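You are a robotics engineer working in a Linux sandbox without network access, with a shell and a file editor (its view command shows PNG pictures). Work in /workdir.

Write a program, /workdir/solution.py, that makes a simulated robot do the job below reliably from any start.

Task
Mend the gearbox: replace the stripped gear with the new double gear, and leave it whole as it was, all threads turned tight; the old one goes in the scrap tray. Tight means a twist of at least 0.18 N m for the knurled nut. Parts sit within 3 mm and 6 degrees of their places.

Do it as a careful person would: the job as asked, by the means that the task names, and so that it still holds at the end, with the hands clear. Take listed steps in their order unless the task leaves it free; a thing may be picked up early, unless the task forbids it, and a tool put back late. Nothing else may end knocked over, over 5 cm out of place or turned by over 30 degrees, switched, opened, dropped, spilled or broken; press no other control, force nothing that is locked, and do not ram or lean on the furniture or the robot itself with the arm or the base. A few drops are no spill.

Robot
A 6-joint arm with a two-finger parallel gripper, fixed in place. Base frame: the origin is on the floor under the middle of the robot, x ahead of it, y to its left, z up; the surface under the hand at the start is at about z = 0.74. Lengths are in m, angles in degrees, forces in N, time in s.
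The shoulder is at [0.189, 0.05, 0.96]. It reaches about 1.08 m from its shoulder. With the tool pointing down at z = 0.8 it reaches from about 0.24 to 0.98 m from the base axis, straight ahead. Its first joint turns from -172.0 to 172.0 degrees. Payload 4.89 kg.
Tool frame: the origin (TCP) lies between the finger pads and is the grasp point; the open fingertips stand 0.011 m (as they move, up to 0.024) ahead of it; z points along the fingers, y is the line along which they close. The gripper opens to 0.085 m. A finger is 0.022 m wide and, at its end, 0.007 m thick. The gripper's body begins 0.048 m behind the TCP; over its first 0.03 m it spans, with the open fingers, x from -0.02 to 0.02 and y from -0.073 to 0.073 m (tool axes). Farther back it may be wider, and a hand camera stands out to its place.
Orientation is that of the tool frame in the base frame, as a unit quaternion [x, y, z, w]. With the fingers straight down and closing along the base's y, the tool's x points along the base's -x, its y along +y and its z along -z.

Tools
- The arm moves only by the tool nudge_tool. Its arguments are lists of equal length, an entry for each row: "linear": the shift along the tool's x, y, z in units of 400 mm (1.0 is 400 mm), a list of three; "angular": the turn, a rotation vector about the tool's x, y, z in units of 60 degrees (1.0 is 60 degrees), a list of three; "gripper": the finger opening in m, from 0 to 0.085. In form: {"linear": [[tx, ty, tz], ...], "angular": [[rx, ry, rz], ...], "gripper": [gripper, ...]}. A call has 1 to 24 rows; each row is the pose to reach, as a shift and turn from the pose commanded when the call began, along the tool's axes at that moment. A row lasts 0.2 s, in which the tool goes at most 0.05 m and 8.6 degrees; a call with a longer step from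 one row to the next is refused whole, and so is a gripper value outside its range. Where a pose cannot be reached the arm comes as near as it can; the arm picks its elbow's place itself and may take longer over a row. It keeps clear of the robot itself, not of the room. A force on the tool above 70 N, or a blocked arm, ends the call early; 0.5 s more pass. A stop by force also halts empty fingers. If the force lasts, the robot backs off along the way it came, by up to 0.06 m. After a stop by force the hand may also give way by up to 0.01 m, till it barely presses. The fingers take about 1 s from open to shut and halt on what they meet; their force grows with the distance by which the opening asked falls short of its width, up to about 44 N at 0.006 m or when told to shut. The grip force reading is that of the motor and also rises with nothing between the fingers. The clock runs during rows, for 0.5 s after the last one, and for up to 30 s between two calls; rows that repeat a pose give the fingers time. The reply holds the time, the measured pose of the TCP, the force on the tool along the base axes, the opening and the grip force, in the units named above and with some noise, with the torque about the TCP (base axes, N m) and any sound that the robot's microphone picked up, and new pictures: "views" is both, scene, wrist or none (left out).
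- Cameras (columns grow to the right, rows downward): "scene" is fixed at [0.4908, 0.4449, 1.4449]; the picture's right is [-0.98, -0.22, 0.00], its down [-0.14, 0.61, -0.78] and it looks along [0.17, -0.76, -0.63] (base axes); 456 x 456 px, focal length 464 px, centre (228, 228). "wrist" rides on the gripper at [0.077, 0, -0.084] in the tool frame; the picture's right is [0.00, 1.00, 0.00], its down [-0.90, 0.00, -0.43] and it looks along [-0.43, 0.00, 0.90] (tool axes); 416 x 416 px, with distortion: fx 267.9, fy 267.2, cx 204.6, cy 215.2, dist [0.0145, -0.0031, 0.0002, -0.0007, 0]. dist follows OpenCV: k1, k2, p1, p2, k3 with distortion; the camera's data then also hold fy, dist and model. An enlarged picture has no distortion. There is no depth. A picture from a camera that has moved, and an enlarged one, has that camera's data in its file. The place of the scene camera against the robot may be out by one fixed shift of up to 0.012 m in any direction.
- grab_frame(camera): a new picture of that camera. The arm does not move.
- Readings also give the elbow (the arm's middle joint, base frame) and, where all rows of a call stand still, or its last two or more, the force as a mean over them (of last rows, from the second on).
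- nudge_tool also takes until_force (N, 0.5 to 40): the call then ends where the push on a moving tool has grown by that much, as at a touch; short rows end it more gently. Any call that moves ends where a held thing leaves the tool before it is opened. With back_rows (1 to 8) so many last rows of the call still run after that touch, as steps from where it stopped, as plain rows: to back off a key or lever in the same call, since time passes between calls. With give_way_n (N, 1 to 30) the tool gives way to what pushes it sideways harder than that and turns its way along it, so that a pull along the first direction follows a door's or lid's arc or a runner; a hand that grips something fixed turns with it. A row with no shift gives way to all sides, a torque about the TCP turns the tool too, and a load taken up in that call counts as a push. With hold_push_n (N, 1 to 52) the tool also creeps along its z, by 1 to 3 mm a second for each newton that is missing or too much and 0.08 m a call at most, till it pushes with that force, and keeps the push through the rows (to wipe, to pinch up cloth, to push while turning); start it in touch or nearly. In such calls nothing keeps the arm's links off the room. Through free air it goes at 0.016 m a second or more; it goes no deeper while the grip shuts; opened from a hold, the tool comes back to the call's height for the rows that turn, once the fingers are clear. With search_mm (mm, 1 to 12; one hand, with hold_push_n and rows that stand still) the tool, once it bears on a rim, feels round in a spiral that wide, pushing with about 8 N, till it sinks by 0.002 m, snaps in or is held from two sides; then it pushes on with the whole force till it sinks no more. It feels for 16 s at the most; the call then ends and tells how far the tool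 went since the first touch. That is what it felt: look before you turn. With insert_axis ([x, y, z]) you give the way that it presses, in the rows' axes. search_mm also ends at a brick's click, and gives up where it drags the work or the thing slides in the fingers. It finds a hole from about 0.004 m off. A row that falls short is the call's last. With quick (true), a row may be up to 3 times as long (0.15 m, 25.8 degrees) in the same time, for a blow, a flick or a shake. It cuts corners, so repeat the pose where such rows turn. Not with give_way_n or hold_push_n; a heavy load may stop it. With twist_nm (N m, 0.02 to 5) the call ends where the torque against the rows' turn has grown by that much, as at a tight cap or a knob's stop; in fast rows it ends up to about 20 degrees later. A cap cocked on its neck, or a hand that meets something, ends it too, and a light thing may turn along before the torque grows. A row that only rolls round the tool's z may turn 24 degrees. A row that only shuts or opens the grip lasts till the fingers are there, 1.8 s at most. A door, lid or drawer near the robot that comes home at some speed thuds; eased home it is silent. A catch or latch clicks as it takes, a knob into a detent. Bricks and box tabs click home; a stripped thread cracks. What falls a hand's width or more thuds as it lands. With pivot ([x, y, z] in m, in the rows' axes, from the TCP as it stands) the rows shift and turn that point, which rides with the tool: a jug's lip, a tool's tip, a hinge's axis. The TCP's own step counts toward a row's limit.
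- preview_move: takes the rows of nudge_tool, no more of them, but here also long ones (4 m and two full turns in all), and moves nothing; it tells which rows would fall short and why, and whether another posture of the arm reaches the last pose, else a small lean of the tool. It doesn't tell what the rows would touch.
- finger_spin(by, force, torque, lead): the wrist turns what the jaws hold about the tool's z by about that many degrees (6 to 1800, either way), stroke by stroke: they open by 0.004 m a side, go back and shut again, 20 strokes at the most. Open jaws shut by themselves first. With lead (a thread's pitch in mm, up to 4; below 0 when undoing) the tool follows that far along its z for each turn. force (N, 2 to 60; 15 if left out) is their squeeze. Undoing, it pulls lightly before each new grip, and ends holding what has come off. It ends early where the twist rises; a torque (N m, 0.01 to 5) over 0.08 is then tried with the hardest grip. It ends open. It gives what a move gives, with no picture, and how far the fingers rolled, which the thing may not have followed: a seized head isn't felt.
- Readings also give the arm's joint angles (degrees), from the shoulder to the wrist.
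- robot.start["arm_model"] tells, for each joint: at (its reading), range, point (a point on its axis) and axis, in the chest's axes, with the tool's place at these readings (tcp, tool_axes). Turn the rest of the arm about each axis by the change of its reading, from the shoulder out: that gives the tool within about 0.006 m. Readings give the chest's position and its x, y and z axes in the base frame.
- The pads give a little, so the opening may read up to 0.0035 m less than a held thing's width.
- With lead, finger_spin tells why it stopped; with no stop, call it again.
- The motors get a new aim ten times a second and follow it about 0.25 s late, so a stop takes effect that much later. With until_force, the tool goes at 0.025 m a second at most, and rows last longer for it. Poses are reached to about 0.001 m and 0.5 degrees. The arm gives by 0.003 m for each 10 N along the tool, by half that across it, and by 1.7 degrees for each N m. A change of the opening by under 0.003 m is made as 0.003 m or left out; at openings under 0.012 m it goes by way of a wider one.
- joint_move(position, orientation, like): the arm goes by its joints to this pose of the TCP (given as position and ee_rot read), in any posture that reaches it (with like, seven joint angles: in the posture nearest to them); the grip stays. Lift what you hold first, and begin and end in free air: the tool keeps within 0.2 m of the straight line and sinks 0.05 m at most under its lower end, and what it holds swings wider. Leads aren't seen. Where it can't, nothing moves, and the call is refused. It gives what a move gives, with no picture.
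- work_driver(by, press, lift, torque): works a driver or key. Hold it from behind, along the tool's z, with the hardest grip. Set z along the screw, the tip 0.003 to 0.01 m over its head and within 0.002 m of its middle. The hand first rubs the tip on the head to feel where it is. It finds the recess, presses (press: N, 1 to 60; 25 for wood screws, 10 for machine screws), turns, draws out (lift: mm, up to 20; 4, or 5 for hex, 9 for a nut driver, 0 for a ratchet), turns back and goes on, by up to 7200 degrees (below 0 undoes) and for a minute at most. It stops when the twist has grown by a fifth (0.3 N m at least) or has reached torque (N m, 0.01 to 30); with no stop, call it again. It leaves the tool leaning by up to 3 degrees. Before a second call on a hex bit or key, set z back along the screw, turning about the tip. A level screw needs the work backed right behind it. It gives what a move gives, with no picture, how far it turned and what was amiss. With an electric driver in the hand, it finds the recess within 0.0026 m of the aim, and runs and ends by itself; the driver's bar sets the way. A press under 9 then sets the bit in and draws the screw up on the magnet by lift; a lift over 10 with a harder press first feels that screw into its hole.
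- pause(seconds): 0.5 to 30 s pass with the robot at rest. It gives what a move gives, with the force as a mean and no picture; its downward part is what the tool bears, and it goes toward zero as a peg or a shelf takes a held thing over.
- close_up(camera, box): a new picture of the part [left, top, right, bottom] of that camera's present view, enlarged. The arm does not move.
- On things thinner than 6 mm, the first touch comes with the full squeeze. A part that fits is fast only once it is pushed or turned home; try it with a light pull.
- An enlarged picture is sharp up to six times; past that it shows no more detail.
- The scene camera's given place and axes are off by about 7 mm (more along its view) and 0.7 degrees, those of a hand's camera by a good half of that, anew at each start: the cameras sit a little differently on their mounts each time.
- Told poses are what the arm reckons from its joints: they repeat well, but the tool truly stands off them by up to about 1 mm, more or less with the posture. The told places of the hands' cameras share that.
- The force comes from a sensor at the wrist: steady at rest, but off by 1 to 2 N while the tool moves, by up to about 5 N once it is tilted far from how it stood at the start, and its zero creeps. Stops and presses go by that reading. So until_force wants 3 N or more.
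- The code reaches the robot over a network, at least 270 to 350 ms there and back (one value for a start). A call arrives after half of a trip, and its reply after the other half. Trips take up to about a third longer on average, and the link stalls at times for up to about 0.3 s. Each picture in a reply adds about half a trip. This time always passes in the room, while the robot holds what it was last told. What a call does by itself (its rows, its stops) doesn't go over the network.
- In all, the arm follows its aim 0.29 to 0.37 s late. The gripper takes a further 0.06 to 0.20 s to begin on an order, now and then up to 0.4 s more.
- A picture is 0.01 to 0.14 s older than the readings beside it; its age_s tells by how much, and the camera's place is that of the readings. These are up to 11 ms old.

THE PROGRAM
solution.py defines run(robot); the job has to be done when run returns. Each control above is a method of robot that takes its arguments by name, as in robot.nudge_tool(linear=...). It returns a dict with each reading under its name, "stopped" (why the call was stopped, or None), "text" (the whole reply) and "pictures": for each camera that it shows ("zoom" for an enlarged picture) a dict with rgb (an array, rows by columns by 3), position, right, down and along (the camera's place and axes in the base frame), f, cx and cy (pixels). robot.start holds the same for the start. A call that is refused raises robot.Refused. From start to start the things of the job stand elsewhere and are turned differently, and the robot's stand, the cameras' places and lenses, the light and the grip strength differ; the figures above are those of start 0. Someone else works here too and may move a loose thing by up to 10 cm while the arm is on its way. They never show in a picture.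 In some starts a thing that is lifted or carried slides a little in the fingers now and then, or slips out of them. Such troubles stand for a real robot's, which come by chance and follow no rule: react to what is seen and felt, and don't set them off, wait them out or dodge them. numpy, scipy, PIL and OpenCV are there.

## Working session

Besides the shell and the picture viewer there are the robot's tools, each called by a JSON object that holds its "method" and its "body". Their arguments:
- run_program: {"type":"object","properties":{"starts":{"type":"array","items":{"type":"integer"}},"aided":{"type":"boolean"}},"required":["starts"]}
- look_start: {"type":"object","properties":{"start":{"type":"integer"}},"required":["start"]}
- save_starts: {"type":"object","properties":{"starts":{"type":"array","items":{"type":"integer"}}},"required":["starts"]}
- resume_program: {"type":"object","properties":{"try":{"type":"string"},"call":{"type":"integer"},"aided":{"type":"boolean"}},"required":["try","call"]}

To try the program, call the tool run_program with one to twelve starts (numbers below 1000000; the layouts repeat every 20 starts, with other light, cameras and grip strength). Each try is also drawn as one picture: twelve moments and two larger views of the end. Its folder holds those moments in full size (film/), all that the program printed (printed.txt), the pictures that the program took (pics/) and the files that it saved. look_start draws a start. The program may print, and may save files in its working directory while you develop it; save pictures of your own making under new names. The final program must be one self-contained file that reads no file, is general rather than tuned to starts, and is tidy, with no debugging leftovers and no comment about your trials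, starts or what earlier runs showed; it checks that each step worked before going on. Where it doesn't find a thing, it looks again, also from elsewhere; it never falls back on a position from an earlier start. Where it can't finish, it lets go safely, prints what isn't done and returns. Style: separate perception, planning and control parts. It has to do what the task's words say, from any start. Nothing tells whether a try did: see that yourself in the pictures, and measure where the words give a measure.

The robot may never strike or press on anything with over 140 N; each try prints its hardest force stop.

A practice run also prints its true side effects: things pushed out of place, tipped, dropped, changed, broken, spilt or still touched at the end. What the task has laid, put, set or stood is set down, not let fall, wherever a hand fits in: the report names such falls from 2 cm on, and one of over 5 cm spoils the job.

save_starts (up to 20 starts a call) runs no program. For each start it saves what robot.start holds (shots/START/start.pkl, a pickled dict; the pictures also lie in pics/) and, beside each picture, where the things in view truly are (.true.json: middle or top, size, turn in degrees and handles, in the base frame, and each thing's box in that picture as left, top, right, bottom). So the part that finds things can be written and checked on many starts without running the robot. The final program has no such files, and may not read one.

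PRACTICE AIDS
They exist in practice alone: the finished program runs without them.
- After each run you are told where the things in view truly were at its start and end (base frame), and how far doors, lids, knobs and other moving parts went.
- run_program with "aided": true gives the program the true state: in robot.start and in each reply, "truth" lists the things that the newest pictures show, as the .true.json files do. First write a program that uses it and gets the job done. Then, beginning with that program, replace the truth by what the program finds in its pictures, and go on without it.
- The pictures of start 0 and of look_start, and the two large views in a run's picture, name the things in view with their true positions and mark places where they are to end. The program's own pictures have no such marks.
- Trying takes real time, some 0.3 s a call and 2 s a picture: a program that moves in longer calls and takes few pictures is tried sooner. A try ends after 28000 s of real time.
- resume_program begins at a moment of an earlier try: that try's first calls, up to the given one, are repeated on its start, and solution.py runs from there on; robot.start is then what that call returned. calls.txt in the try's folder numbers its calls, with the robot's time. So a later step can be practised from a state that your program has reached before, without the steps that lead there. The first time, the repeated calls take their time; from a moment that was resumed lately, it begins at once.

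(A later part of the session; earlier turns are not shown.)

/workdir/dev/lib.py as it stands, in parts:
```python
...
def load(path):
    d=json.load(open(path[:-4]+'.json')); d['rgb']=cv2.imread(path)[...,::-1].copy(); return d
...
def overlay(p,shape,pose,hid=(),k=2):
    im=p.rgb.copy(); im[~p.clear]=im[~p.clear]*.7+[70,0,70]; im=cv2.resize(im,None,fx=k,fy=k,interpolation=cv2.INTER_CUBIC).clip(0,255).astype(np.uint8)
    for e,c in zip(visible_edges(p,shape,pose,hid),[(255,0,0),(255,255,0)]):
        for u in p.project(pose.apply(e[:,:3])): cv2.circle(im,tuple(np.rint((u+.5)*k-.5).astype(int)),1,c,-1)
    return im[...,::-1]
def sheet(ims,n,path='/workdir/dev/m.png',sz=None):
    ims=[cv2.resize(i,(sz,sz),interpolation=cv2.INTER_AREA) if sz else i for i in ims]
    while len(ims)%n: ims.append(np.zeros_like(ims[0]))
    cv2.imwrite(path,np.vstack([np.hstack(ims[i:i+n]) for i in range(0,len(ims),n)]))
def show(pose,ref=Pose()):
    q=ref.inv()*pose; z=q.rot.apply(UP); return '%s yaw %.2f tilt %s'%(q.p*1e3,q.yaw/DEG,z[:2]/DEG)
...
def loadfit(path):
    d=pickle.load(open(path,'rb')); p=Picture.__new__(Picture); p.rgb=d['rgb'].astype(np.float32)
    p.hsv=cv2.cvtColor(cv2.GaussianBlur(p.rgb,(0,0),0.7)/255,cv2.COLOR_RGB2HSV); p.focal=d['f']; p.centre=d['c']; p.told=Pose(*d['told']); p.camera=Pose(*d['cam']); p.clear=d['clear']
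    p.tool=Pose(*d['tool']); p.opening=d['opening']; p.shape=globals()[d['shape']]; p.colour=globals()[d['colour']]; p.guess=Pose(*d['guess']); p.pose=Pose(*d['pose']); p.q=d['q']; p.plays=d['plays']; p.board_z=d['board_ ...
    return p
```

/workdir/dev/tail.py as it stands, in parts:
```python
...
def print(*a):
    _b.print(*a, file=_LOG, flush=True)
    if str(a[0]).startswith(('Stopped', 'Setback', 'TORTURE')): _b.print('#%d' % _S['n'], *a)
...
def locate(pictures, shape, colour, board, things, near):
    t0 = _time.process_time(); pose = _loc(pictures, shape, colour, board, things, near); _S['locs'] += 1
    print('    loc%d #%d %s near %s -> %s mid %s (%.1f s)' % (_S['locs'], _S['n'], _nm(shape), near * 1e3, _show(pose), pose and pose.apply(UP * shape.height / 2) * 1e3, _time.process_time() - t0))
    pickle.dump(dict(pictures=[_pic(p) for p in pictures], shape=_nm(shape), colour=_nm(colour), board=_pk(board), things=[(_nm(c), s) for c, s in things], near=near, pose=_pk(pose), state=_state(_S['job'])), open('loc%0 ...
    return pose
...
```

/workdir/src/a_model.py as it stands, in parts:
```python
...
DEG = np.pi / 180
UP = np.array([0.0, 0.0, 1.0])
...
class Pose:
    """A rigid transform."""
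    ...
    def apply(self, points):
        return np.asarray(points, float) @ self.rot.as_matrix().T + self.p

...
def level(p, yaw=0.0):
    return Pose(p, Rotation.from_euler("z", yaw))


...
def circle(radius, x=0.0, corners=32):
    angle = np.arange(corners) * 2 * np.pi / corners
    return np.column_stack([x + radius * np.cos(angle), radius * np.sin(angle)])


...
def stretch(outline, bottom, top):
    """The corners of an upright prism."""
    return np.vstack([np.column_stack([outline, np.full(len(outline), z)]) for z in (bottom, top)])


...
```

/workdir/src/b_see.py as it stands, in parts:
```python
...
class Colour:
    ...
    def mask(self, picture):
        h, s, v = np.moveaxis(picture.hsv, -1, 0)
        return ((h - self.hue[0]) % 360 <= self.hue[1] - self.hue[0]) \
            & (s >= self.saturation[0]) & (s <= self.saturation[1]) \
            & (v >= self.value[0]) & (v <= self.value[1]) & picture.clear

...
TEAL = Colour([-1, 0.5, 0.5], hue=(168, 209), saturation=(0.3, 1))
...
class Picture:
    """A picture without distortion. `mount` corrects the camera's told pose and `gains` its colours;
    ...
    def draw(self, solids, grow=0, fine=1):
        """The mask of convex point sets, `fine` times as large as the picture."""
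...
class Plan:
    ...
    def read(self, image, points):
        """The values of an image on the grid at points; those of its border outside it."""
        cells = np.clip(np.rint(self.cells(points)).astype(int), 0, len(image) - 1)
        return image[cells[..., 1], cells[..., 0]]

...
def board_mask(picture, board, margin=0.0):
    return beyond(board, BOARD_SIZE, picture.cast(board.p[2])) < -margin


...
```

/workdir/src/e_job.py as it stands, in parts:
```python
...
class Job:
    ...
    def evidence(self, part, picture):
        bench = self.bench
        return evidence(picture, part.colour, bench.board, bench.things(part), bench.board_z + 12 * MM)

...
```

```bash
cd /workdir && awk '/#17[0-9] /{f=1} f' runs/015_start4/log.txt | cut -c1-220 | head -90
```

```text
   #170 t794 nudge {'until_force': 8.0} -> [ 634.8 -399.4  860.8] yaw89.7 s0 F[-0.1 -0.1 -0.4] Tz0.01 o28.1 
      TRUE bearing bridge (0.635, -0.399, 0.839) -90.0 1 rel [ 0.  0. 22.]
  > check_grip
    fit34 #171 BRIDGE_SHAPE ANY_SHADE q0.88 [ 634.   -399.23  835.38] yaw -90.19 tilt 0.5 to 14 | d [-0.09 -0.13 -0.58]
    fit35 #171 BRIDGE_SHAPE ANY_SHADE q0.87 [ 633.96 -399.08  835.9 ] yaw -90.20 tilt 0.7 to -8 | d [-0.03  0.15 -0.06]
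    held True [  0.39   0.77 -24.91] yaw -179.87 tilt 0.6 to -114
  > slide_on bearing bridge 
   #172 t796 nudge  -> [ 634.8 -399.4  860.8] yaw89.7 s0 F[ 0.3  0.4 -0.1] Tz0.00 o28.1 
   #173 t797 nudge {'until_force': 8.0} -> [ 635.6 -399.7  859.5] yaw89.7 s0 F[ 0.4 -0.2  0.3] Tz0.00 o28.1 
      TRUE bearing bridge (0.635, -0.4, 0.838) -90.0 1 rel [-0. -1. 22.]
   #174 t802 nudge {'until_force': 7.0, 'give_way_n': 2} -> [ 634.9 -399.6  835.6] yaw89.8 s0 F[-0.2 -0.4  1.1] Tz0.02 o28.1 stopped in row 19: FORCE
   #175 t804 nudge {'until_force': 7.0, 'give_way_n': 2} -> [ 634.9 -399.6  835.6] yaw89.8 s0 F[-0.5 -0.8  1. ] Tz0.00 o28.1 stopped in row 3: FORCE
      TRUE bearing bridge (0.635, -0.399, 0.814) -90.0 0 rel [ 1.  0. 22.]
   #176 t806 nudge  -> [ 634.9 -399.6  835.6] yaw89.8 s0 F[-0.03 -0.83  0.08] Tz0.01 o44.3 
   #177 t807 nudge  -> [ 634.9 -399.4  895.6] yaw89.8 s0 F[ 0.3 -0.9 -0.8] Tz-0.01 o44.3 
  > take_stock
  > sight_gearbox after 177 real 744
   #178 t808 nudge  -> [ 634.  -407.1  876.1] yaw89.8 s0 F[-0.2  0.3  0.2] Tz0.00 o85.3 
    fit36 #179 PLATE_SHAPE METAL q1.00 [ 634.49 -399.13  785.81] yaw -89.94 tilt 0.0 to 82 | d [ 0.27  0.12 -0.02]
  > survey
   #180 t813 nudge  -> [ 629.9 -399.4 1135.5] yaw-179.4 s0 F[ 0.8 -0.2 -0.8] Tz-0.01 o85.3 
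    fit37 #181 TRAY_SHAPE RED q0.90 [ 659.91 -193.83  750.78] yaw 90.04 tilt 0.0 to 103 | d [-0.17  0.24 -0.05]
  > find bearing bridge
  > is_home bearing bridge
    fit38 #181 BRIDGE_SHAPE ANY_SHADE q0.85 [ 634.45 -399.22  810.82] yaw -90.17 tilt 0.0 to 90 | d [-0.04 -0.1  -0.01]
    = True
    stock knurled nut [ 709.75 -521.79  750.83] yaw -60.02 tilt 0.0 to 0 
    stock knurled nut [ 727.64 -324.1   750.83] yaw -89.77 tilt 0.0 to 0 
    stock stripped gear [ 660.83 -193.67  754.83] yaw -54.37 tilt 0.0 to 0 
Done: fit the bridge.
  > put_on knurled nut
  > pick_up knurled nut
  > aim_at knurled nut
   #182 t817 nudge  -> [ 727.6 -323.7  867. ] yaw-179.5 s0 F[ 0.3 -0.6 -0.1] Tz0.00 o41.8 
   #183 t819 nudge {'until_force': 8.0} -> [ 727.7 -323.9  837.2] yaw180.0 s0 F[0.4 0.  0.7] Tz0.00 o41.8 
    fit39 #184 NUT_SHAPE BLACK q0.79 [ 726.47 -323.67  750.83] yaw 0.00 tilt 0.0 to 11 | d [-2.17 -0.57  0.  ]
   #185 t821 nudge  -> [ 727.  -323.5  837.7] yaw180.0 s0 F[ 0.1 -0.5  0. ] Tz0.01 o41.8 
    grasp [ 726.47 -323.67  777.33] yaw -180.00 tilt 180.0 to 90 slant 0 w 26 [  0.   -0.  -26.5] yaw -180.00 tilt 0.0 to 0
   #186 t826 nudge {'until_force': 5.0} -> [ 727.  -323.3  777.4] yaw180.0 s0 F[0.3 0.1 0.4] Tz0.01 o41.8 
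      TRUE knurled nut (0.7, -0.402, 0.757) -88.0 0 
   #187 t828 nudge  -> [ 727.  -323.3  777.6] yaw180.0 s0 F[ 0.38 -0.26  0.22] Tz0.01 o0.0 
   #188 t831 nudge  -> [ 727.  -323.3  777.6] yaw180.0 s0 F[ 0.35 -0.26  0.2 ] Tz0.02 o42.1 
   #189 t832 nudge  -> [ 726.8 -323.3  837.1] yaw180.0 s0 F[ 0.8  0.5 -0.1] Tz-0.01 o42.1 
Setback: the knurled nut did not come into the grip.
  > take_stock
  > sight_gearbox after 189 real 758
   #190 t834 nudge  -> [ 726.9 -323.4  867.6] yaw180.0 s0 F[ 0.1 -0.2 -0.2] Tz0.00 o42.1 
   #191 t837 nudge  -> [ 633.6 -406.7  876.3] yaw90.1 s0 F[ 0.8 -0.7  0. ] Tz0.01 o85.3 
    fit40 #192 PLATE_SHAPE METAL q1.00 [ 634.24 -399.38  785.83] yaw -89.94 tilt 0.0 to 64 | d [-0.25 -0.25 -0.  ]
  > survey
   #193 t842 nudge  -> [ 629.1 -399.9 1135.7] yaw-179.5 s0 F[ 0.4 -0.5 -0.1] Tz-0.02 o85.3 
    fit41 #194 TRAY_SHAPE RED q0.90 [ 660.11 -193.73  750.77] yaw 90.07 tilt 0.0 to 86 | d [ 0.2   0.1  -0.06]
  > find knurled nut
   #195 t844 nudge  -> [ 629.1 -399.9 1135.8] yaw-179.5 s0 F[ 0.5 -0.7 -0.4] Tz-0.02 o85.3 
  > inspect knurled nut 
   #197 t848 nudge  -> [ 694.9 -390.  1006.4] yaw97.1 s0 F[-0.2 -0.9  0.9] Tz0.00 o85.3 
   #198 t851 nudge  -> [ 760.  -380.8  876.6] yaw13.1 s0 F[0.6 0.1 0.1] Tz0.01 o85.3 
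   #200 t855 nudge  -> [ 678.5 -330.3  875.6] yaw103.1 s0 F[0.3 0.1 0.5] Tz0.00 o85.3 
   #202 t859 nudge  -> [ 628.  -411.9  876.4] yaw-167.1 s0 F[ 0.2 -0.2  0. ] Tz0.00 o85.3 
   #204 t863 nudge  -> [ 710.5 -462.   876. ] yaw-77.0 s0 F[0.5 0.  0.1] Tz0.00 o85.3 
    loc1 #205 NUT_SHAPE near [ 694.35 -395.85  760.83] -> [ 627.29 -373.58  765.29] yaw -165.00 tilt 99.8 to 15 mid [ 633.95 -371.8   764.1 ] (2.4 s)
    = True
    stock knurled nut [ 709.75 -521.79  750.83] yaw -60.02 tilt 0.0 to 0 
    stock knurled nut [ 627.29 -373.58  765.29] yaw -165.00 tilt 99.8 to 15 tumbled
    stock stripped gear [ 660.83 -193.67  754.83] yaw -54.37 tilt 0.0 to 0 
  > put_on knurled nut
  > pick_up knurled nut
  > aim_at knurled nut
Stopped: the knurled nut lies where the hand cannot grip it. Not done: fit and tighten the first nut; fit and tighten the second nut.
  > withdraw
   #206 t874 nudge  -> [ 710.2 -461.6  961.1] yaw-77.1 s0 F[ 0.5 -1.2 -0.7] Tz-0.01 o85.3 
```

```bash
cd /workdir && cat >> dev/lib.py <<'E'
def mkpic(d):
    p=Picture.__new__(Picture); p.rgb=d['rgb'].astype(np.float32)
    p.hsv=cv2.cvtColor(cv2.GaussianBlur(p.rgb,(0,0),0.7)/255,cv2.COLOR_RGB2HSV); p.focal=d['f']; p.centre=d['c']; p.told=Pose(*d['told']); p.camera=Pose(*d['cam']); p.clear=d['clear']; return p
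def up(p): return None if p is None else Pose(p[0], Rotation.from_quat(p[1]))
def loadloc(path):
    d=pickle.load(open(path,'rb')); G=globals()
    return [mkpic(p) for p in d['pictures']],G[d['shape']],G[d['colour']],up(d['board']),[(G[c],s) for c,s in d['things']],d['near'],up(d['pose'])
def locims(pics,shape,colour,board,things,near,pose):
    a,b=[],[]
    for p in pics:
        im=p.rgb.clip(0,255).astype(np.uint8)[...,::-1].copy(); s=evidence(p,colour,board,things,board.p[2]+.012)
        e=np.zeros_like(im)+128; e[s>0]=255; e[s<0]=0
        if pose:
            m=p.draw([pose.apply(x) for x in shape.bulk]).astype(np.uint8)
            for i in (im,e): cv2.drawContours(i,cv2.findContours(m,cv2.RETR_LIST,cv2.CHAIN_APPROX_NONE)[0],-1,(0,0,255),1)
        a.append(im); b.append(e)
    while len(a)<4: a.append(a[0]*0); b.append(a[0]*0)
    return a,b
E
cat > dev/sl.py <<'E'
"""sl.py run:loc ... -> dev/m.png (pictures and evidence); 'redo' as first arg recomputes"""
exec(open('/workdir/dev/lib.py').read())
ims=[]; redo=sys.argv[1]=='redo'
for a in sys.argv[1+redo:]:
    run,i=a.split(':'); L=loadloc(f'/workdir/runs/{run}/loc{int(i):03d}.pkl')
    pose=locate(*L[:6]) if redo else L[6]; print(a,L[5]*1e3,pose and show(pose),pose and pose.apply(UP*L[1].height/2)*1e3,pose and pose.tilt/DEG)
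    x,y=locims(*L[:6],pose); ims+=x+y
sheet(ims,4 if len(ims)<=16 else 8,sz=330 if len(ims)<=16 else 200)
E
python3 dev/sl.py 015_start4:1; grep -n "loc[0-9]\|Setback" runs/015_start3/log.txt runs/015_start13/log.txt | cut -c1-220
```

```text
015_start4:1 [ 694.35 -395.85  760.83] [ 627.29 -373.58  765.29] yaw -165.00 tilt [54.54 14.62] [ 633.95 -371.8   764.1 ] 99.75
runs/015_start3/log.txt:365:Setback: the part has left the fingers.
runs/015_start3/log.txt:381:    loc1 #180 BRIDGE_SHAPE near [ 763.06 -430.33  760.43] -> [ 764.88 -432.21  750.24] yaw 90.75 tilt 0.7 to 1 mid [ 764.93 -432.21  754.24] (2.9 s)
runs/015_start3/log.txt:445:Setback: the knurled nut does not lie where it did.
runs/015_start13/log.txt:148:Setback: the bearing bridge found no level place.
runs/015_start13/log.txt:308:    loc1 #151 DOUBLE_SHAPE near [ 633.33 -447.    800.33] -> [ 635.17 -446.69  787.58] yaw 59.25 tilt 1.0 to 59 mid [ 635.26 -446.54  797.58] (1.5 s)
runs/015_start13/log.txt:383:Setback: the fingers met something at the bearing bridge.
runs/015_start13/log.txt:438:Setback: the bearing bridge found no level place.
runs/015_start13/log.txt:500:Setback: the bearing bridge found no level place.
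```

View /workdir/dev/m.png

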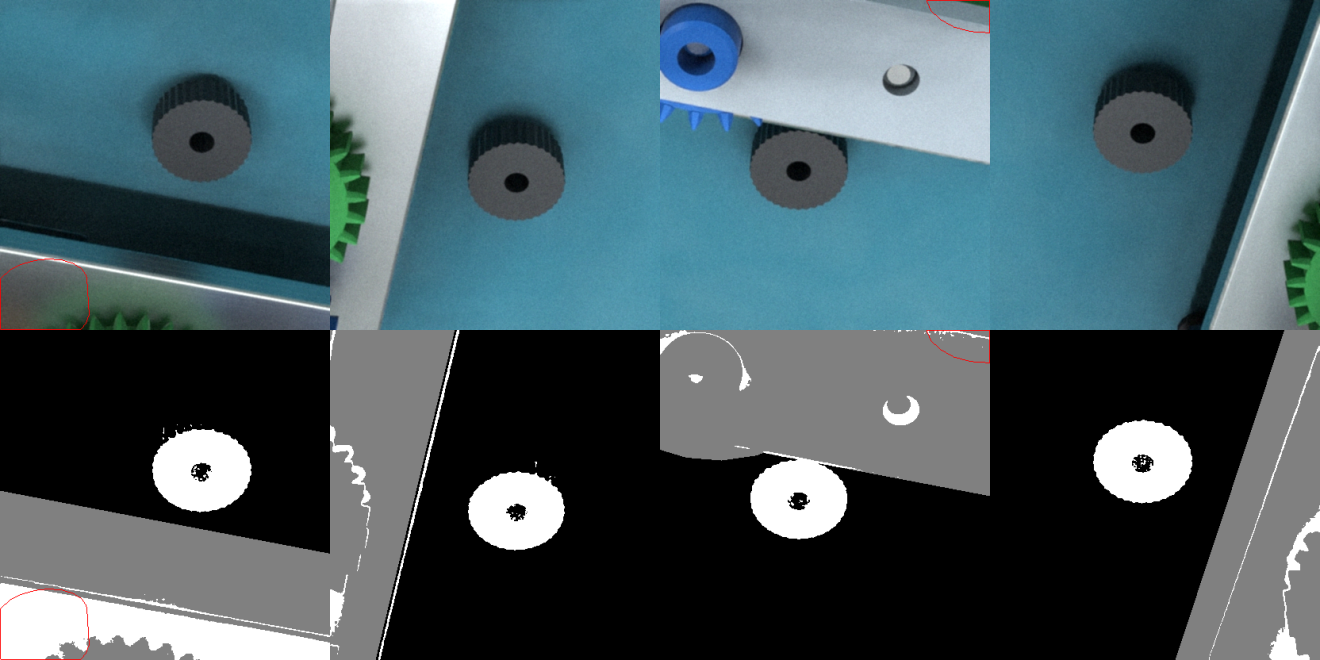

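```bash
cd /workdir && python3 - <<'E'
exec(open('/workdir/dev/lib.py').read())
pics,shape,colour,board,things,near,pose=loadloc('/workdir/runs/015_start4/loc001.pkl')
true=level([.6995,-.4015,.7508])
ims=[]
for p in pics:
    body=p.draw([true.apply(s) for s in shape.solids]); top=p.draw([true.apply(stretch(circle(.0127),.014,.014))],grow=2)
    side=cv2.erode((body&~top).astype(np.uint8),np.ones((5,5),np.uint8))>0
    ring=p.draw([true.apply(s) for s in shape.solids],grow=14)&~p.draw([true.apply(s) for s in shape.solids],grow=4)
    bd=board_mask(p,board)&~p.draw([s for _,s in things],grow=3)&~p.draw([true.apply(s) for s in shape.solids],grow=14)
    for n,m in(('top',top),('side',side),('ring',ring),('board',bd),('shadow',bd&(p.hsv[...,2]<.25))):
        if m.sum(): print(n,m.sum(),np.median(p.rgb[m],0),np.percentile(p.hsv[m],[5,50,95],axis=0).T.round(2).tolist())
    print()
    ims+=[(p.rgb[...,::-1]*3).clip(0,255).astype(np.uint8)]
sheet(ims,2,sz=600)
E
```

```text
top 10973 [69. 74. 78.] [[193.59, 206.91, 222.12], [0.08, 0.11, 0.49], [0.09, 0.31, 0.44]]
side 1988 [21. 33. 37.] [[189.09, 195.87, 202.63], [0.34, 0.42, 0.53], [0.12, 0.15, 0.19]]
ring 5820 [ 55.  97. 112.] [[192.98, 195.42, 197.37], [0.47, 0.51, 0.54], [0.27, 0.44, 0.5]]
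board 78217 [ 62. 119. 139.] [[193.63, 195.2, 196.82], [0.5, 0.55, 0.58], [0.47, 0.54, 0.59]]

top 10206 [77. 81. 84.] [[191.51, 205.1, 221.27], [0.06, 0.09, 0.49], [0.1, 0.33, 0.44]]
side 2064 [15. 27. 31.] [[188.59, 196.0, 203.29], [0.38, 0.5, 0.66], [0.1, 0.12, 0.17]]
ring 5680 [ 58. 107. 122.] [[193.05, 195.42, 197.37], [0.48, 0.52, 0.56], [0.23, 0.48, 0.61]]
board 106523 [ 68. 130. 152.] [[193.38, 195.01, 196.74], [0.49, 0.54, 0.58], [0.41, 0.6, 0.67]]

top 10442 [77. 81. 84.] [[191.65, 206.59, 224.27], [0.06, 0.09, 0.51], [0.1, 0.33, 0.55]]
side 2093 [190. 206. 216.] [[181.87, 201.93, 208.21], [0.09, 0.13, 0.68], [0.11, 0.84, 0.88]]
ring 5720 [ 76. 140. 161.] [[193.71, 195.97, 208.25], [0.12, 0.52, 0.55], [0.43, 0.63, 0.87]]
board 83220 [ 74. 144. 166.] [[193.05, 194.42, 195.96], [0.52, 0.55, 0.58], [0.59, 0.65, 0.68]]

top 10895 [76. 80. 84.] [[190.11, 204.98, 221.55], [0.07, 0.09, 0.5], [0.08, 0.33, 0.42]]
side 1895 [12. 22. 26.] [[186.61, 195.15, 203.61], [0.42, 0.53, 0.65], [0.08, 0.1, 0.14]]
ring 5780 [ 49.  91. 104.] [[192.35, 195.39, 198.06], [0.5, 0.53, 0.66], [0.1, 0.41, 0.52]]
board 103156 [ 61. 117. 136.] [[193.41, 195.2, 197.06], [0.49, 0.54, 0.58], [0.33, 0.53, 0.62]]
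shadow 271 [26. 51. 59.] [[191.04, 195.33, 198.17], [0.54, 0.57, 0.62], [0.2, 0.23, 0.25]]
```

View /workdir/dev/m.png

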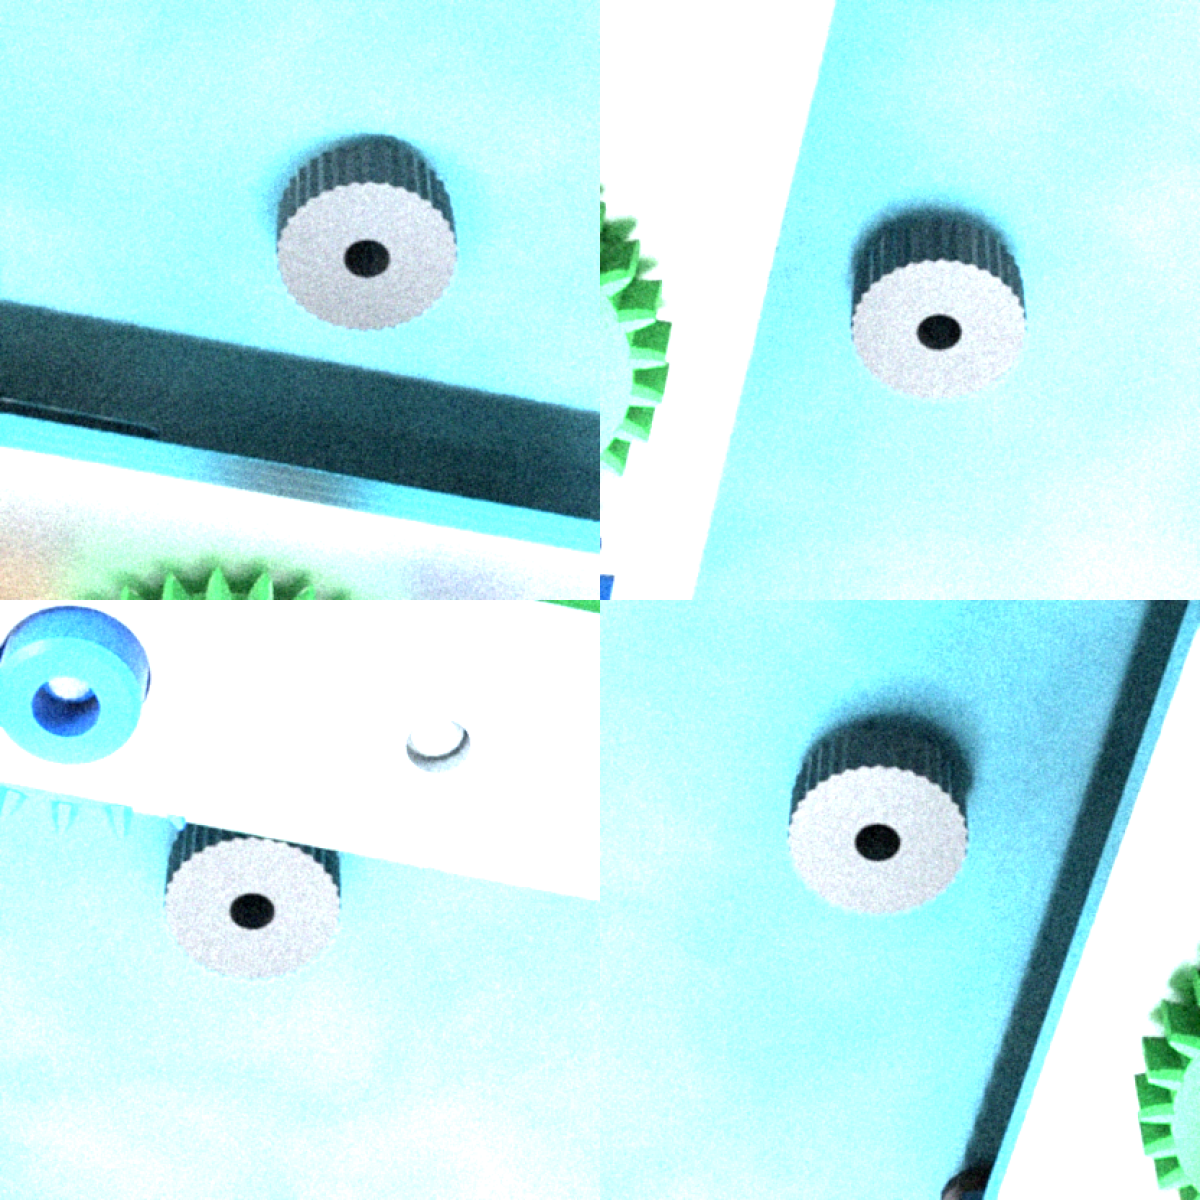

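```bash
cd /workdir && sed -n '132,162p' runs/015_start13/log.txt | cut -c1-200; echo ......; sed -n '292,312p;368,445p' runs/015_start13/log.txt | cut -c1-200
```

```text
  > lift
   #67 t556 nudge {'until_force': 7.0, 'give_way_n': 3} -> [ 634.9 -451.1  855.7] yaw89.8 s0 F[ 0.9 -0.3 -1.1] Tz-0.02 o28.0 
      TRUE bearing bridge (0.635, -0.45, 0.836) -90.0 0 rel [ 1.  0. 20.]
  > set_down 
   #68 t557 nudge  -> [ 635.  -451.4  867. ] yaw89.8 s0 F[ 0.9  0.4 -1. ] Tz0.00 o28.0 
      TRUE bearing bridge (0.635, -0.45, 0.847) -90.0 0 rel [ 1. -0. 20.]
   #69 t559 nudge  -> [ 541. -431.  867.] yaw89.8 s0 F[ 1.3 -0.5 -0.4] Tz-0.01 o28.0 
      TRUE bearing bridge (0.541, -0.429, 0.847) -90.0 0 rel [ 2. -0. 20.]
   #70 t562 nudge {'until_force': 8.0} -> [ 541.8 -431.2  814.4] yaw89.8 s0 F[ 0.5  0.3 -0.3] Tz0.02 o28.0 
      TRUE bearing bridge (0.542, -0.43, 0.795) -90.0 0 rel [ 1.  0. 19.]
   #71 t565 nudge {'until_force': 4.0} -> [ 541.3 -430.9  786. ] yaw89.8 s0 F[ 0.7  0.6 -0.2] Tz0.03 o28.0 
      TRUE bearing bridge (0.541, -0.429, 0.766) -90.0 0 rel [ 2. -0. 20.]
   #72 t566 nudge {'until_force': 4.0} -> [ 541.4 -430.9  782.6] yaw89.8 s0 F[0.6 0.3 0.2] Tz0.03 o28.0 stopped in row 5: FORCE
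      TRUE bearing bridge (0.541, -0.429, 0.763) -90.0 0 rel [ 2. -0. 20.]
   #73 t568 nudge  -> [ 540.7 -431.2  814.6] yaw89.9 s0 F[ 0.4  0.1 -1.1] Tz0.00 o28.0 
      TRUE bearing bridge (0.541, -0.43, 0.795) -90.0 0 rel [ 1.  0. 20.]
Setback: the bearing bridge found no level place.
  > take_stock
  > set_down 
   #74 t570 nudge  -> [ 540.6 -431.1  866.6] yaw89.9 s0 F[ 0.7  0.  -1.1] Tz-0.01 o28.0 
      TRUE bearing bridge (0.541, -0.43, 0.847) -90.0 0 rel [ 1.  0. 20.]
   #75 t573 nudge  -> [ 747.9 -475.3  867.8] yaw120.2 s0 F[ 0.4  0.  -1.2] Tz0.00 o28.0 
      TRUE bearing bridge (0.748, -0.474, 0.848) -60.0 1 rel [ 1.  1. 20.]
   #76 t576 nudge {'until_force': 8.0} -> [ 747.7 -475.6  815.5] yaw120.3 s0 F[ 0.8 -0.1  0.1] Tz0.01 o28.0 
      TRUE bearing bridge (0.747, -0.474, 0.796) -60.0 0 rel [ 2.  0. 20.]
   #77 t579 nudge {'until_force': 4.0} -> [ 747.8 -475.9  786.4] yaw120.3 s0 F[ 0.8 -0.1 -0.6] Tz0.02 o28.0 
      TRUE bearing bridge (0.747, -0.474, 0.767) -60.0 0 rel [ 2.  0. 19.]
   #78 t582 nudge {'until_force': 4.0} -> [ 747.9 -475.9  774.1] yaw119.7 s0 F[ 0.7  0.  -0.1] Tz0.02 o28.0 stopped in row 13: FORCE
      TRUE bearing bridge (0.747, -0.474, 0.754) -60.0 0 rel [ 2.  0. 20.]
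   #79 t584 nudge  -> [ 747.9 -475.9  774.1] yaw119.7 s0 F[ 0.42 -0.04 -0.13] Tz0.01 o44.5 
   #80 t586 nudge  -> [ 747.5 -475.6  833.4] yaw119.7 s0 F[ 0.6  0.4 -0.4] Tz-0.01 o44.5 
......
   #137 t713 nudge  -> [ 635.9 -458.2  875.5] yaw90.2 s0 F[ 1.4  0.3 -0.1] Tz0.00 o85.1 
    fit20 #138 PLATE_SHAPE METAL q1.00 [ 635.16 -450.75  785.3 ] yaw -90.10 tilt 0.0 to 99 | d [ 0.1   0.23 -0.02]
  > survey
   #139 t717 nudge  -> [ 630.8 -451.  1135.6] yaw-179.9 s0 F[ 0.9  0.1 -0.8] Tz-0.01 o85.1 
    fit21 #140 TRAY_SHAPE RED q0.96 [ 661.67 -245.22  750.27] yaw 90.21 tilt 0.1 to 76 | d [ 0.06 -0.08 -0.06]
  > find new double gear
  > is_home new double gear
    fit22 #140 DOUBLE_SHAPE GREEN q0.55 [ 635.22 -447.43  788.31] yaw -96.95 tilt 0.0 to -96 | d [ 0.05 -0.39 -0.02]
    = False
   #141 t720 nudge  -> [ 631.9 -451.2 1135.7] yaw180.0 s0 F[ 1.  -0.3 -0.3] Tz-0.01 o85.1 
  > inspect new double gear 
   #143 t723 nudge  -> [ 663.4 -446.2 1020.3] yaw93.6 s0 F[0.7 0.5 0.1] Tz0.00 o85.1 
   #144 t727 nudge  -> [ 694.4 -440.6  905.5] yaw7.1 s0 F[0.7 0.1 0.2] Tz0.00 o85.1 
   #146 t731 nudge  -> [ 626.5 -386.7  905.7] yaw96.9 s0 F[ 1.2 -0.4 -0.2] Tz0.00 o85.1 
   #148 t734 nudge  -> [ 572.  -454.   905.6] yaw-173.0 s0 F[ 1.3 -0.3 -0.6] Tz0.00 o85.1 
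   #150 t738 nudge  -> [ 639.6 -508.2  905.7] yaw-83.1 s0 F[ 0.5 -0.2 -0.5] Tz0.00 o85.1 
    loc1 #151 DOUBLE_SHAPE near [ 633.33 -447.    800.33] -> [ 635.17 -446.69  787.58] yaw 59.25 tilt 1.0 to 59 mid [ 635.26 -446.54  797.58] (1.5 s)
    = True
    stock knurled nut [ 720.65 -556.81  750.33] yaw -59.80 tilt 0.0 to 0 
    stock knurled nut [ 729.75 -376.55  750.33] yaw -90.23 tilt 0.0 to 0 
    stock bearing bridge [ 747.68 -475.52  750.33] yaw -60.21 tilt 0.0 to 0 
    stock knurled nut [ 729.75 -376.55  750.33] yaw -90.23 tilt 0.0 to 0 
    stock bearing bridge [ 747.68 -475.52  750.33] yaw -60.21 tilt 0.0 to 0 
    stock stripped gear [ 661.71 -245.06  754.33] yaw -17.86 tilt 0.0 to 0 
Done: fit the output gear.
  > put_on bearing bridge
  > pick_up bearing bridge
  > aim_at bearing bridge
   #175 t791 nudge  -> [ 747.7 -475.6  867.1] yaw119.9 s0 F[ 0.9  0.  -0.3] Tz-0.01 o44.5 
   #176 t794 nudge {'until_force': 8.0} -> [ 747.6 -475.7  835.1] yaw119.9 s0 F[ 1.4  0.2 -0.1] Tz0.01 o44.5 
    fit31 #177 BRIDGE_SHAPE METAL q0.85 [ 747.17 -475.62  750.25] yaw -60.32 tilt 0.0 to -38 | d [-0.51 -0.1  -0.08]
   #178 t796 nudge  -> [ 747.6 -475.7  835.3] yaw119.9 s0 F[1.1 0.2 0. ] Tz0.00 o44.5 
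    grasp [ 747.17 -475.62  774.96] yaw 119.68 tilt 180.0 to 30 slant 0 w 28 [  0.    -0.   -24.63] yaw -180.00 tilt 0.0 to 0
   #179 t801 nudge {'until_force': 5.0} -> [ 747.2 -475.8  780. ] yaw120.0 s0 F[ 0.8 -0.1  0.9] Tz0.03 o44.5 stopped in row 21: FORCE
      TRUE bearing bridge (0.734, -0.502, 0.754) -58.0 0 rel [-16. -24.  26.]
   #180 t803 nudge  -> [ 746.9 -475.2  834.4] yaw119.3 s0 F[ 1.3  0.2 -0.7] Tz-0.02 o44.5 
Setback: the fingers met something at the bearing bridge.
  > take_stock
  > sight_gearbox after 180 real 727
   #181 t804 nudge  -> [ 747.  -475.4  867.3] yaw119.3 s0 F[ 1.5  0.  -0.6] Tz0.00 o44.5 
   #182 t806 nudge  -> [ 635.5 -457.6  875.9] yaw89.8 s0 F[ 1.5  0.4 -0.2] Tz-0.01 o85.1 
    fit32 #183 PLATE_SHAPE METAL q1.00 [ 634.9  -450.88  785.3 ] yaw -90.11 tilt 0.0 to 93 | d [-0.27 -0.03 -0.03]
  > survey
   #184 t810 nudge  -> [ 631.5 -451.2 1135.7] yaw180.0 s0 F[ 1.3  0.  -0.4] Tz-0.02 o85.1 
    fit33 #185 TRAY_SHAPE RED q0.94 [ 661.57 -245.02  750.27] yaw 90.09 tilt 0.0 to 83 | d [ 0.05  0.21 -0.06]
  > find bearing bridge
   #186 t812 nudge  -> [ 631.5 -451.3 1135.6] yaw179.9 s0 F[ 1.2  0.1 -0.5] Tz-0.02 o85.1 
    stock knurled nut [ 720.65 -556.81  750.33] yaw -59.80 tilt 0.0 to 0 
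    stock knurled nut [ 729.75 -376.55  750.33] yaw -90.23 tilt 0.0 to 0 
    stock bearing bridge [ 736.   -504.    750.33] yaw 120.00 tilt 0.0 to 0 
    stock stripped gear [ 661.71 -245.06  754.33] yaw -17.86 tilt 0.0 to 0 
  > put_on bearing bridge
  > pick_up bearing bridge
  > aim_at bearing bridge
   #188 t819 nudge  -> [ 736.  -503.4  866.4] yaw120.2 s0 F[ 0.8 -0.1 -0.1] Tz0.02 o44.0 
   #189 t821 nudge {'until_force': 8.0} -> [ 735.9 -503.8  834.3] yaw119.7 s0 F[ 1.5 -0.4  0.2] Tz0.03 o44.0 
    fit34 #190 BRIDGE_SHAPE METAL q0.91 [ 734.05 -503.04  750.24] yaw -58.36 tilt 0.0 to -57 | d [ 0.05  0.96 -0.09]
   #191 t824 nudge  -> [ 734.  -503.   835.2] yaw121.6 s0 F[ 0.8  0.  -0.1] Tz0.01 o44.0 
    grasp [ 734.05 -503.04  774.96] yaw 121.64 tilt 180.0 to 32 slant 0 w 28 [  0.    -0.   -24.63] yaw -180.00 tilt 0.0 to 0
   #192 t829 nudge {'until_force': 5.0} -> [ 734.1 -503.1  775.1] yaw121.6 s0 F[ 1.  -0.1  0.2] Tz0.03 o44.0 
   #193 t831 nudge  -> [ 734.  -502.9  775.4] yaw121.6 s0 F[ 0.77 -0.01  0.75] Tz0.01 o28.0 
  > lift
   #194 t834 nudge {'until_force': 7.0, 'give_way_n': 3} -> [ 733.9 -503.   799.8] yaw121.6 s0 F[ 1.  -0.4 -1.8] Tz-0.02 o28.0 
      TRUE bearing bridge (0.733, -0.502, 0.779) -58.0 0 rel [ 1. -0. 21.]
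  > check_grip
    fit35 #195 BRIDGE_SHAPE METAL q0.90 [ 733.56 -503.09  774.68] yaw -58.36 tilt 0.8 to 16 | d [-0.39  0.13 -0.05]
    fit36 #195 BRIDGE_SHAPE METAL q0.90 [ 733.55 -503.07  774.72] yaw -58.36 tilt 0.8 to 16 | d [-0.02  0.01 -0.  ]
    held True [  0.22   0.28 -25.08] yaw -179.95 tilt 0.8 to -123
   #196 t837 nudge  -> [ 734.1 -502.9  866.9] yaw121.6 s0 F[ 1.1 -0.5 -1.6] Tz0.00 o28.0 
      TRUE bearing bridge (0.734, -0.502, 0.846) -58.0 0 rel [ 1.  0. 21.]
   #197 t839 nudge  -> [ 635.2 -451.3  867.2] yaw90.1 s0 F[ 1.4 -0.5 -0.4] Tz0.00 o28.0 
      TRUE bearing bridge (0.635, -0.45, 0.846) -90.0 1 rel [ 1. -0. 21.]
   #198 t840 nudge {'until_force': 8.0} -> [ 635.4 -451.3  860.8] yaw90.1 s0 F[ 1.1 -0.3 -0.4] Tz0.01 o28.0 
      TRUE bearing bridge (0.636, -0.45, 0.84) -90.0 1 rel [ 1.  1. 21.]
  > check_grip
      TRUE bearing bridge (0.635, -0.45, 0.84) -90.0 1 rel [ 1. -0. 21.]
    fit37 #199 BRIDGE_SHAPE ANY_SHADE q0.81 [ 635.16 -451.04  835.93] yaw -89.89 tilt 1.8 to -20 | d [ 0.11 -0.1   0.2 ]
    fit38 #199 BRIDGE_SHAPE ANY_SHADE q0.83 [ 634.86 -451.14  835.75] yaw -89.90 tilt 4.4 to -6 | d [-0.29 -0.09  0.02]
    held True [  0.02   0.47 -25.05] yaw -179.98 tilt 4.2 to -92
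  > set_down 
   #200 t843 nudge  -> [ 635.2 -451.   867.1] yaw89.6 s0 F[ 0.9 -0.2 -0.9] Tz-0.01 o28.0 
      TRUE bearing bridge (0.635, -0.449, 0.846) -90.0 0 rel [ 2. -0. 21.]
   #201 t845 nudge  -> [ 549.9 -431.5  866.7] yaw89.6 s0 F[ 1.3 -0.3 -0.8] Tz0.01 o28.0 
      TRUE bearing bridge (0.55, -0.43, 0.846) -90.0 0 rel [ 2.  0. 21.]
   #202 t848 nudge {'until_force': 8.0} -> [ 550.3 -431.6  816.9] yaw89.6 s0 F[ 0.6 -0.8 -0.1] Tz0.03 o28.0 
      TRUE bearing bridge (0.55, -0.43, 0.796) -90.0 0 rel [ 2. -0. 21.]
   #203 t851 nudge {'until_force': 4.0} -> [ 550.1 -431.3  789.3] yaw90.0 s0 F[ 0.6 -0.3  0. ] Tz0.03 o28.0 
      TRUE bearing bridge (0.55, -0.43, 0.768) -90.0 0 rel [ 1. -0. 21.]
   #204 t853 nudge {'until_force': 4.0} -> [ 550.4 -431.2  784. ] yaw90.2 s0 F[ 1.3 -0.1  0.5] Tz0.03 o28.0 stopped in row 7: FORCE
      TRUE bearing bridge (0.55, -0.43, 0.763) -90.0 0 rel [ 1. -0. 21.]
   #205 t855 nudge  -> [ 549.3 -431.2  816.6] yaw89.7 s0 F[ 1.   0.2 -1.1] Tz-0.01 o28.0 
Setback: the bearing bridge found no level place.
  > take_stock
  > set_down 
   #206 t857 nudge  -> [ 549.6 -430.9  867. ] yaw89.7 s0 F[ 1.2 -0.1 -0.9] Tz-0.01 o28.0 
      TRUE bearing bridge (0.55, -0.429, 0.846) -90.0 0 rel [ 2.  0. 21.]
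   #207 t860 nudge  -> [ 603.7 -601.8  866.7] yaw119.9 s0 F[ 0.5  0.  -0.7] Tz0.00 o28.0 
      TRUE bearing bridge (0.603, -0.6, 0.846) -60.0 0 rel [ 2.  0. 21.]
   #208 t863 nudge {'until_force': 8.0} -> [ 604.  -601.9  817. ] yaw119.9 s0 F[ 0.9 -0.6 -0.2] Tz0.02 o28.0 
```

```bash
cd /workdir && sed -n '345,385p;432,462p' runs/015_start3/log.txt | cut -c1-200
```

```text
  > put_on bearing bridge
  > pick_up bearing bridge
  > aim_at bearing bridge
   #157 t776 nudge  -> [ 755.4 -430.8  867.2] yaw90.6 s0 F[-0.3 -0.1  1.4] Tz-0.02 o44.9 
   #158 t778 nudge {'until_force': 8.0} -> [ 754.7 -431.   834.7] yaw90.6 s0 F[-0.9 -0.4  1. ] Tz-0.01 o44.9 
    fit31 #159 BRIDGE_SHAPE METAL q0.90 [ 754.52 -432.09  750.37] yaw -89.84 tilt 0.0 to -89 | d [-0.64  1.07 -0.06]
   #160 t781 nudge  -> [ 754.9 -432.4  834.7] yaw90.1 s0 F[-0.5  0.5  1.5] Tz-0.02 o44.9 
    grasp [ 754.52 -432.09  775.06] yaw 90.16 tilt 180.0 to 0 slant 0 w 28 [  0.    -0.   -24.63] yaw -180.00 tilt 0.0 to 0
   #161 t786 nudge {'until_force': 5.0} -> [ 754.4 -432.6  775. ] yaw90.1 s0 F[-0.1 -0.2  1.6] Tz0.01 o44.9 
   #162 t788 nudge  -> [ 754.5 -432.6  775.3] yaw90.1 s0 F[-0.49 -0.44  0.77] Tz-0.01 o27.9 
      TRUE bearing bridge (0.754, -0.433, 0.754) -90.0 0 rel [-0. -0. 21.]
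  > lift
   #163 t791 nudge {'until_force': 7.0, 'give_way_n': 3} -> [ 754.2 -432.4  800.1] yaw90.1 s0 F[-0.6 -0.1  0.8] Tz-0.05 o27.9 
      TRUE bearing bridge (0.754, -0.433, 0.779) -90.0 0 rel [-1. -0. 21.]
  > check_grip
    fit32 #164 BRIDGE_SHAPE METAL q0.96 [ 753.43 -431.96  775.08] yaw -89.82 tilt 0.4 to 13 | d [-0.67 -0.03 -0.14]
    fit33 #164 BRIDGE_SHAPE METAL q0.93 [ 753.42 -431.91  775.21] yaw -89.83 tilt 0.5 to 3 | d [-0.01  0.05 -0.02]
    held True [  0.53   0.67 -24.89] yaw -179.91 tilt 0.3 to -101
   #165 t794 nudge  -> [ 754.3 -431.9  866.6] yaw90.1 s0 F[ 0.1 -0.1  0.8] Tz-0.03 o0.0 stopped in row 5: the held thing left the tool; the commanded pose is now the measured one
      TRUE bearing bridge (0.765, -0.434, 0.754) -89.0 0 
Setback: the part has left the fingers.
  > take_stock
  > sight_gearbox after 165 real 733
   #166 t796 nudge  -> [ 633.1 -405.3  876.1] yaw90.1 s0 F[-0.1 -0.1  0.6] Tz-0.01 o85.1 
    fit34 #167 PLATE_SHAPE METAL q0.93 [ 634.33 -398.22  785.46] yaw -89.96 tilt 0.0 to 121 | d [0.02 0.07 0.03]
  > survey
   #168 t800 nudge  -> [ 629.6 -399.2 1135.4] yaw-179.9 s0 F[-0.1  0.5  0.2] Tz-0.03 o85.1 
    fit35 #169 TRAY_SHAPE RED q0.97 [ 660.84 -192.35  750.37] yaw 89.94 tilt 0.1 to 95 | d [-0.41 -0.2  -0.05]
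  > find bearing bridge
   #170 t802 nudge  -> [ 629.6 -399.3 1135.4] yaw180.0 s0 F[-0.1  0.7  0.3] Tz-0.03 o85.1 
  > inspect bearing bridge 
   #172 t806 nudge  -> [ 730.  -406.7 1005.6] yaw97.1 s0 F[-0.7  0.3  1. ] Tz-0.02 o85.1 
   #173 t810 nudge  -> [ 829.3 -413.8  874.8] yaw13.4 s0 F[-0.3 -0.4  1. ] Tz-0.02 o85.1 
   #175 t814 nudge  -> [ 745.8 -363.5  875.3] yaw103.5 s0 F[0.2 0.1 0.8] Tz-0.02 o85.1 
   #177 t818 nudge  -> [ 696.8 -446.9  875.3] yaw-166.4 s0 F[-0.3  0.6  1.4] Tz-0.01 o85.1 
   #179 t822 nudge  -> [ 779.5 -496.1  875.9] yaw-76.5 s0 F[-0.9 -0.3  0.6] Tz-0.03 o85.1 
    loc1 #180 BRIDGE_SHAPE near [ 763.06 -430.33  760.43] -> [ 764.88 -432.21  750.24] yaw 90.75 tilt 0.7 to 1 mid [ 764.93 -432.21  754.24] (2.9 s)
    = True
    stock knurled nut [ 620.54 -557.44  750.43] yaw -59.91 tilt 0.0 to 0 
    stock knurled nut [ 727.91 -323.05  750.43] yaw -89.66 tilt 0.0 to 0 
    stock bearing bridge [ 764.88 -432.21  750.43] yaw 90.75 tilt 0.0 to 0 tumbled
    fit43 #203 BRIDGE_SHAPE ANY_SHADE q0.81 [ 634.07 -398.61  810.43] yaw -90.27 tilt 0.0 to -89 | d [-0.28 -0.27 -0.  ]
    = True
    stock knurled nut [ 620.54 -557.44  750.43] yaw -59.91 tilt 0.0 to 0 
    stock knurled nut [ 727.91 -323.05  750.43] yaw -89.66 tilt 0.0 to 0 
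    stock stripped gear [ 660.46 -191.96  754.43] yaw -17.89 tilt 0.0 to 0 
Done: fit the bridge.
  > put_on knurled nut
  > pick_up knurled nut
  > aim_at knurled nut
   #204 t879 nudge  -> [ 728.2 -323.   866.6] yaw-179.8 s0 F[-0.6 -0.6  0.9] Tz-0.01 o42.0 
   #205 t881 nudge {'until_force': 8.0} -> [ 728.  -323.4  836.6] yaw-179.8 s0 F[0.  0.4 1.4] Tz0.00 o42.0 
      TRUE knurled nut (0.728, -0.328, 0.757) -90.0 0 
      TRUE knurled nut (0.721, -0.416, 0.757) -67.0 0 
Setback: the knurled nut does not lie where it did.
  > take_stock
  > sight_gearbox after 206 real 797
   #207 t883 nudge  -> [ 727.9 -323.   867.6] yaw-179.8 s0 F[0.  0.1 0.6] Tz-0.04 o42.0 
   #208 t887 nudge  -> [ 633.8 -405.1  875.9] yaw90.0 s0 F[0.6 1.1 1.2] Tz-0.01 o85.1 
    fit44 #209 PLATE_SHAPE METAL q0.98 [ 634.47 -398.45  785.42] yaw -89.99 tilt 0.0 to -69 | d [ 0.12 -0.11 -0.  ]
  > survey
   #210 t891 nudge  -> [ 629.1 -399.8 1135.4] yaw-179.9 s0 F[-0.3 -0.2  0. ] Tz-0.02 o85.1 
    fit45 #211 TRAY_SHAPE RED q0.93 [ 661.13 -192.06  750.38] yaw 90.06 tilt 0.0 to 115 | d [-0.02  0.17 -0.04]
  > find knurled nut
   #212 t893 nudge  -> [ 629.7 -399.5 1135.3] yaw180.0 s0 F[0.1 0.4 0.4] Tz-0.03 o85.1 
    stock knurled nut [ 620.54 -557.44  750.43] yaw -59.91 tilt 0.0 to 0 
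    stock knurled nut [ 722.   -414.    750.43] yaw 0.00 tilt 0.0 to 0 
    stock stripped gear [ 660.46 -191.96  754.43] yaw -17.89 tilt 0.0 to 0 
  > put_on knurled nut
  > pick_up knurled nut
  > aim_at knurled nut
   #214 t897 nudge  -> [ 722.  -414.1  866.8] yaw180.0 s0 F[-0.7  0.5  1.1] Tz-0.03 o42.0 
```

```bash
cd /workdir && python3 - <<'E'
exec(open('/workdir/dev/lib.py').read())
ims=[]
for run,i in(('015_start13',8),('015_start14',8)):
    p=loadfit(f'runs/{run}/fit{i:03d}.pkl'); st=pickle.load(open(f'runs/{run}/fit{i:03d}.pkl','rb'))['state']
    im=p.rgb[...,::-1].astype(np.uint8).copy(); t=im.copy(); t[~TEAL.mask(p)]//=3
    m=p.draw([np.array(f) for f in st['fixtures']]).astype(np.uint8); cv2.drawContours(t,cv2.findContours(m,cv2.RETR_LIST,cv2.CHAIN_APPROX_NONE)[0],-1,(0,0,255),1)
    ims+=[im,t]; print(im.shape,len(st['fixtures']))
p=loadfit('runs/015_start13/fit022.pkl'); ims.append(overlay(p,p.shape,p.pose))
p=loadfit('runs/015_start13/fit038.pkl'); ims.append(overlay(p,p.shape,p.pose))
sheet(ims,2,sz=620)
E
grep -h -A1 "is_home" runs/015*/log.txt | grep fit | cut -c1-130
```

```text
(416, 416, 3) 5
(416, 416, 3) 6
    fit22 #140 DOUBLE_SHAPE GREEN q0.55 [ 635.22 -447.43  788.31] yaw -96.95 tilt 0.0 to -96 | d [ 0.05 -0.39 -0.02]
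    fit30 #174 OUTPUT_SHAPE BLUE q0.70 [ 635.38 -483.8   798.27] yaw -97.02 tilt 0.0 to -98 | d [ 0.28 -0.35 -0.06]
    fit55 #269 BRIDGE_SHAPE ANY_SHADE q0.92 [ 635.45 -451.23  810.32] yaw -90.39 tilt 0.0 to 91 | d [ 0.38 -0.26 -0.01]
    fit22 #136 DOUBLE_SHAPE GREEN q0.59 [ 534.69 -347.04  788.11] yaw -96.62 tilt 0.0 to -100 | d [ 0.05 -0.73 -0.02]
    fit30 #158 OUTPUT_SHAPE BLUE q0.90 [ 534.97 -383.25  798.07] yaw -97.56 tilt 0.0 to -113 | d [ 0.3  -0.36 -0.06]
    fit38 #180 BRIDGE_SHAPE ANY_SHADE q0.90 [ 534.99 -350.51  810.14] yaw -89.93 tilt 0.0 to -90 | d [ 0.34 -0.33  0.01]
    fit22 #134 DOUBLE_SHAPE GREEN q0.56 [ 634.49 -395.16  788.4 ] yaw -96.57 tilt 0.0 to -81 | d [ 0.15 -0.52 -0.03]
    fit30 #156 OUTPUT_SHAPE BLUE q0.80 [ 634.24 -431.2   798.37] yaw -85.21 tilt 0.0 to -94 | d [-0.09 -0.31 -0.06]
    fit43 #203 BRIDGE_SHAPE ANY_SHADE q0.81 [ 634.07 -398.61  810.43] yaw -90.27 tilt 0.0 to -89 | d [-0.28 -0.27 -0.  ]
    fit22 #137 DOUBLE_SHAPE GREEN q0.59 [ 634.49 -396.68  788.8 ] yaw -96.63 tilt 0.0 to -84 | d [ 0.15 -1.01 -0.03]
    fit30 #159 OUTPUT_SHAPE BLUE q0.69 [ 634.37 -431.76  798.77] yaw -93.39 tilt 0.0 to -93 | d [ 0.11  0.09 -0.06]
    fit38 #181 BRIDGE_SHAPE ANY_SHADE q0.85 [ 634.45 -399.22  810.82] yaw -90.17 tilt 0.0 to 90 | d [-0.04 -0.1  -0.01]
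```

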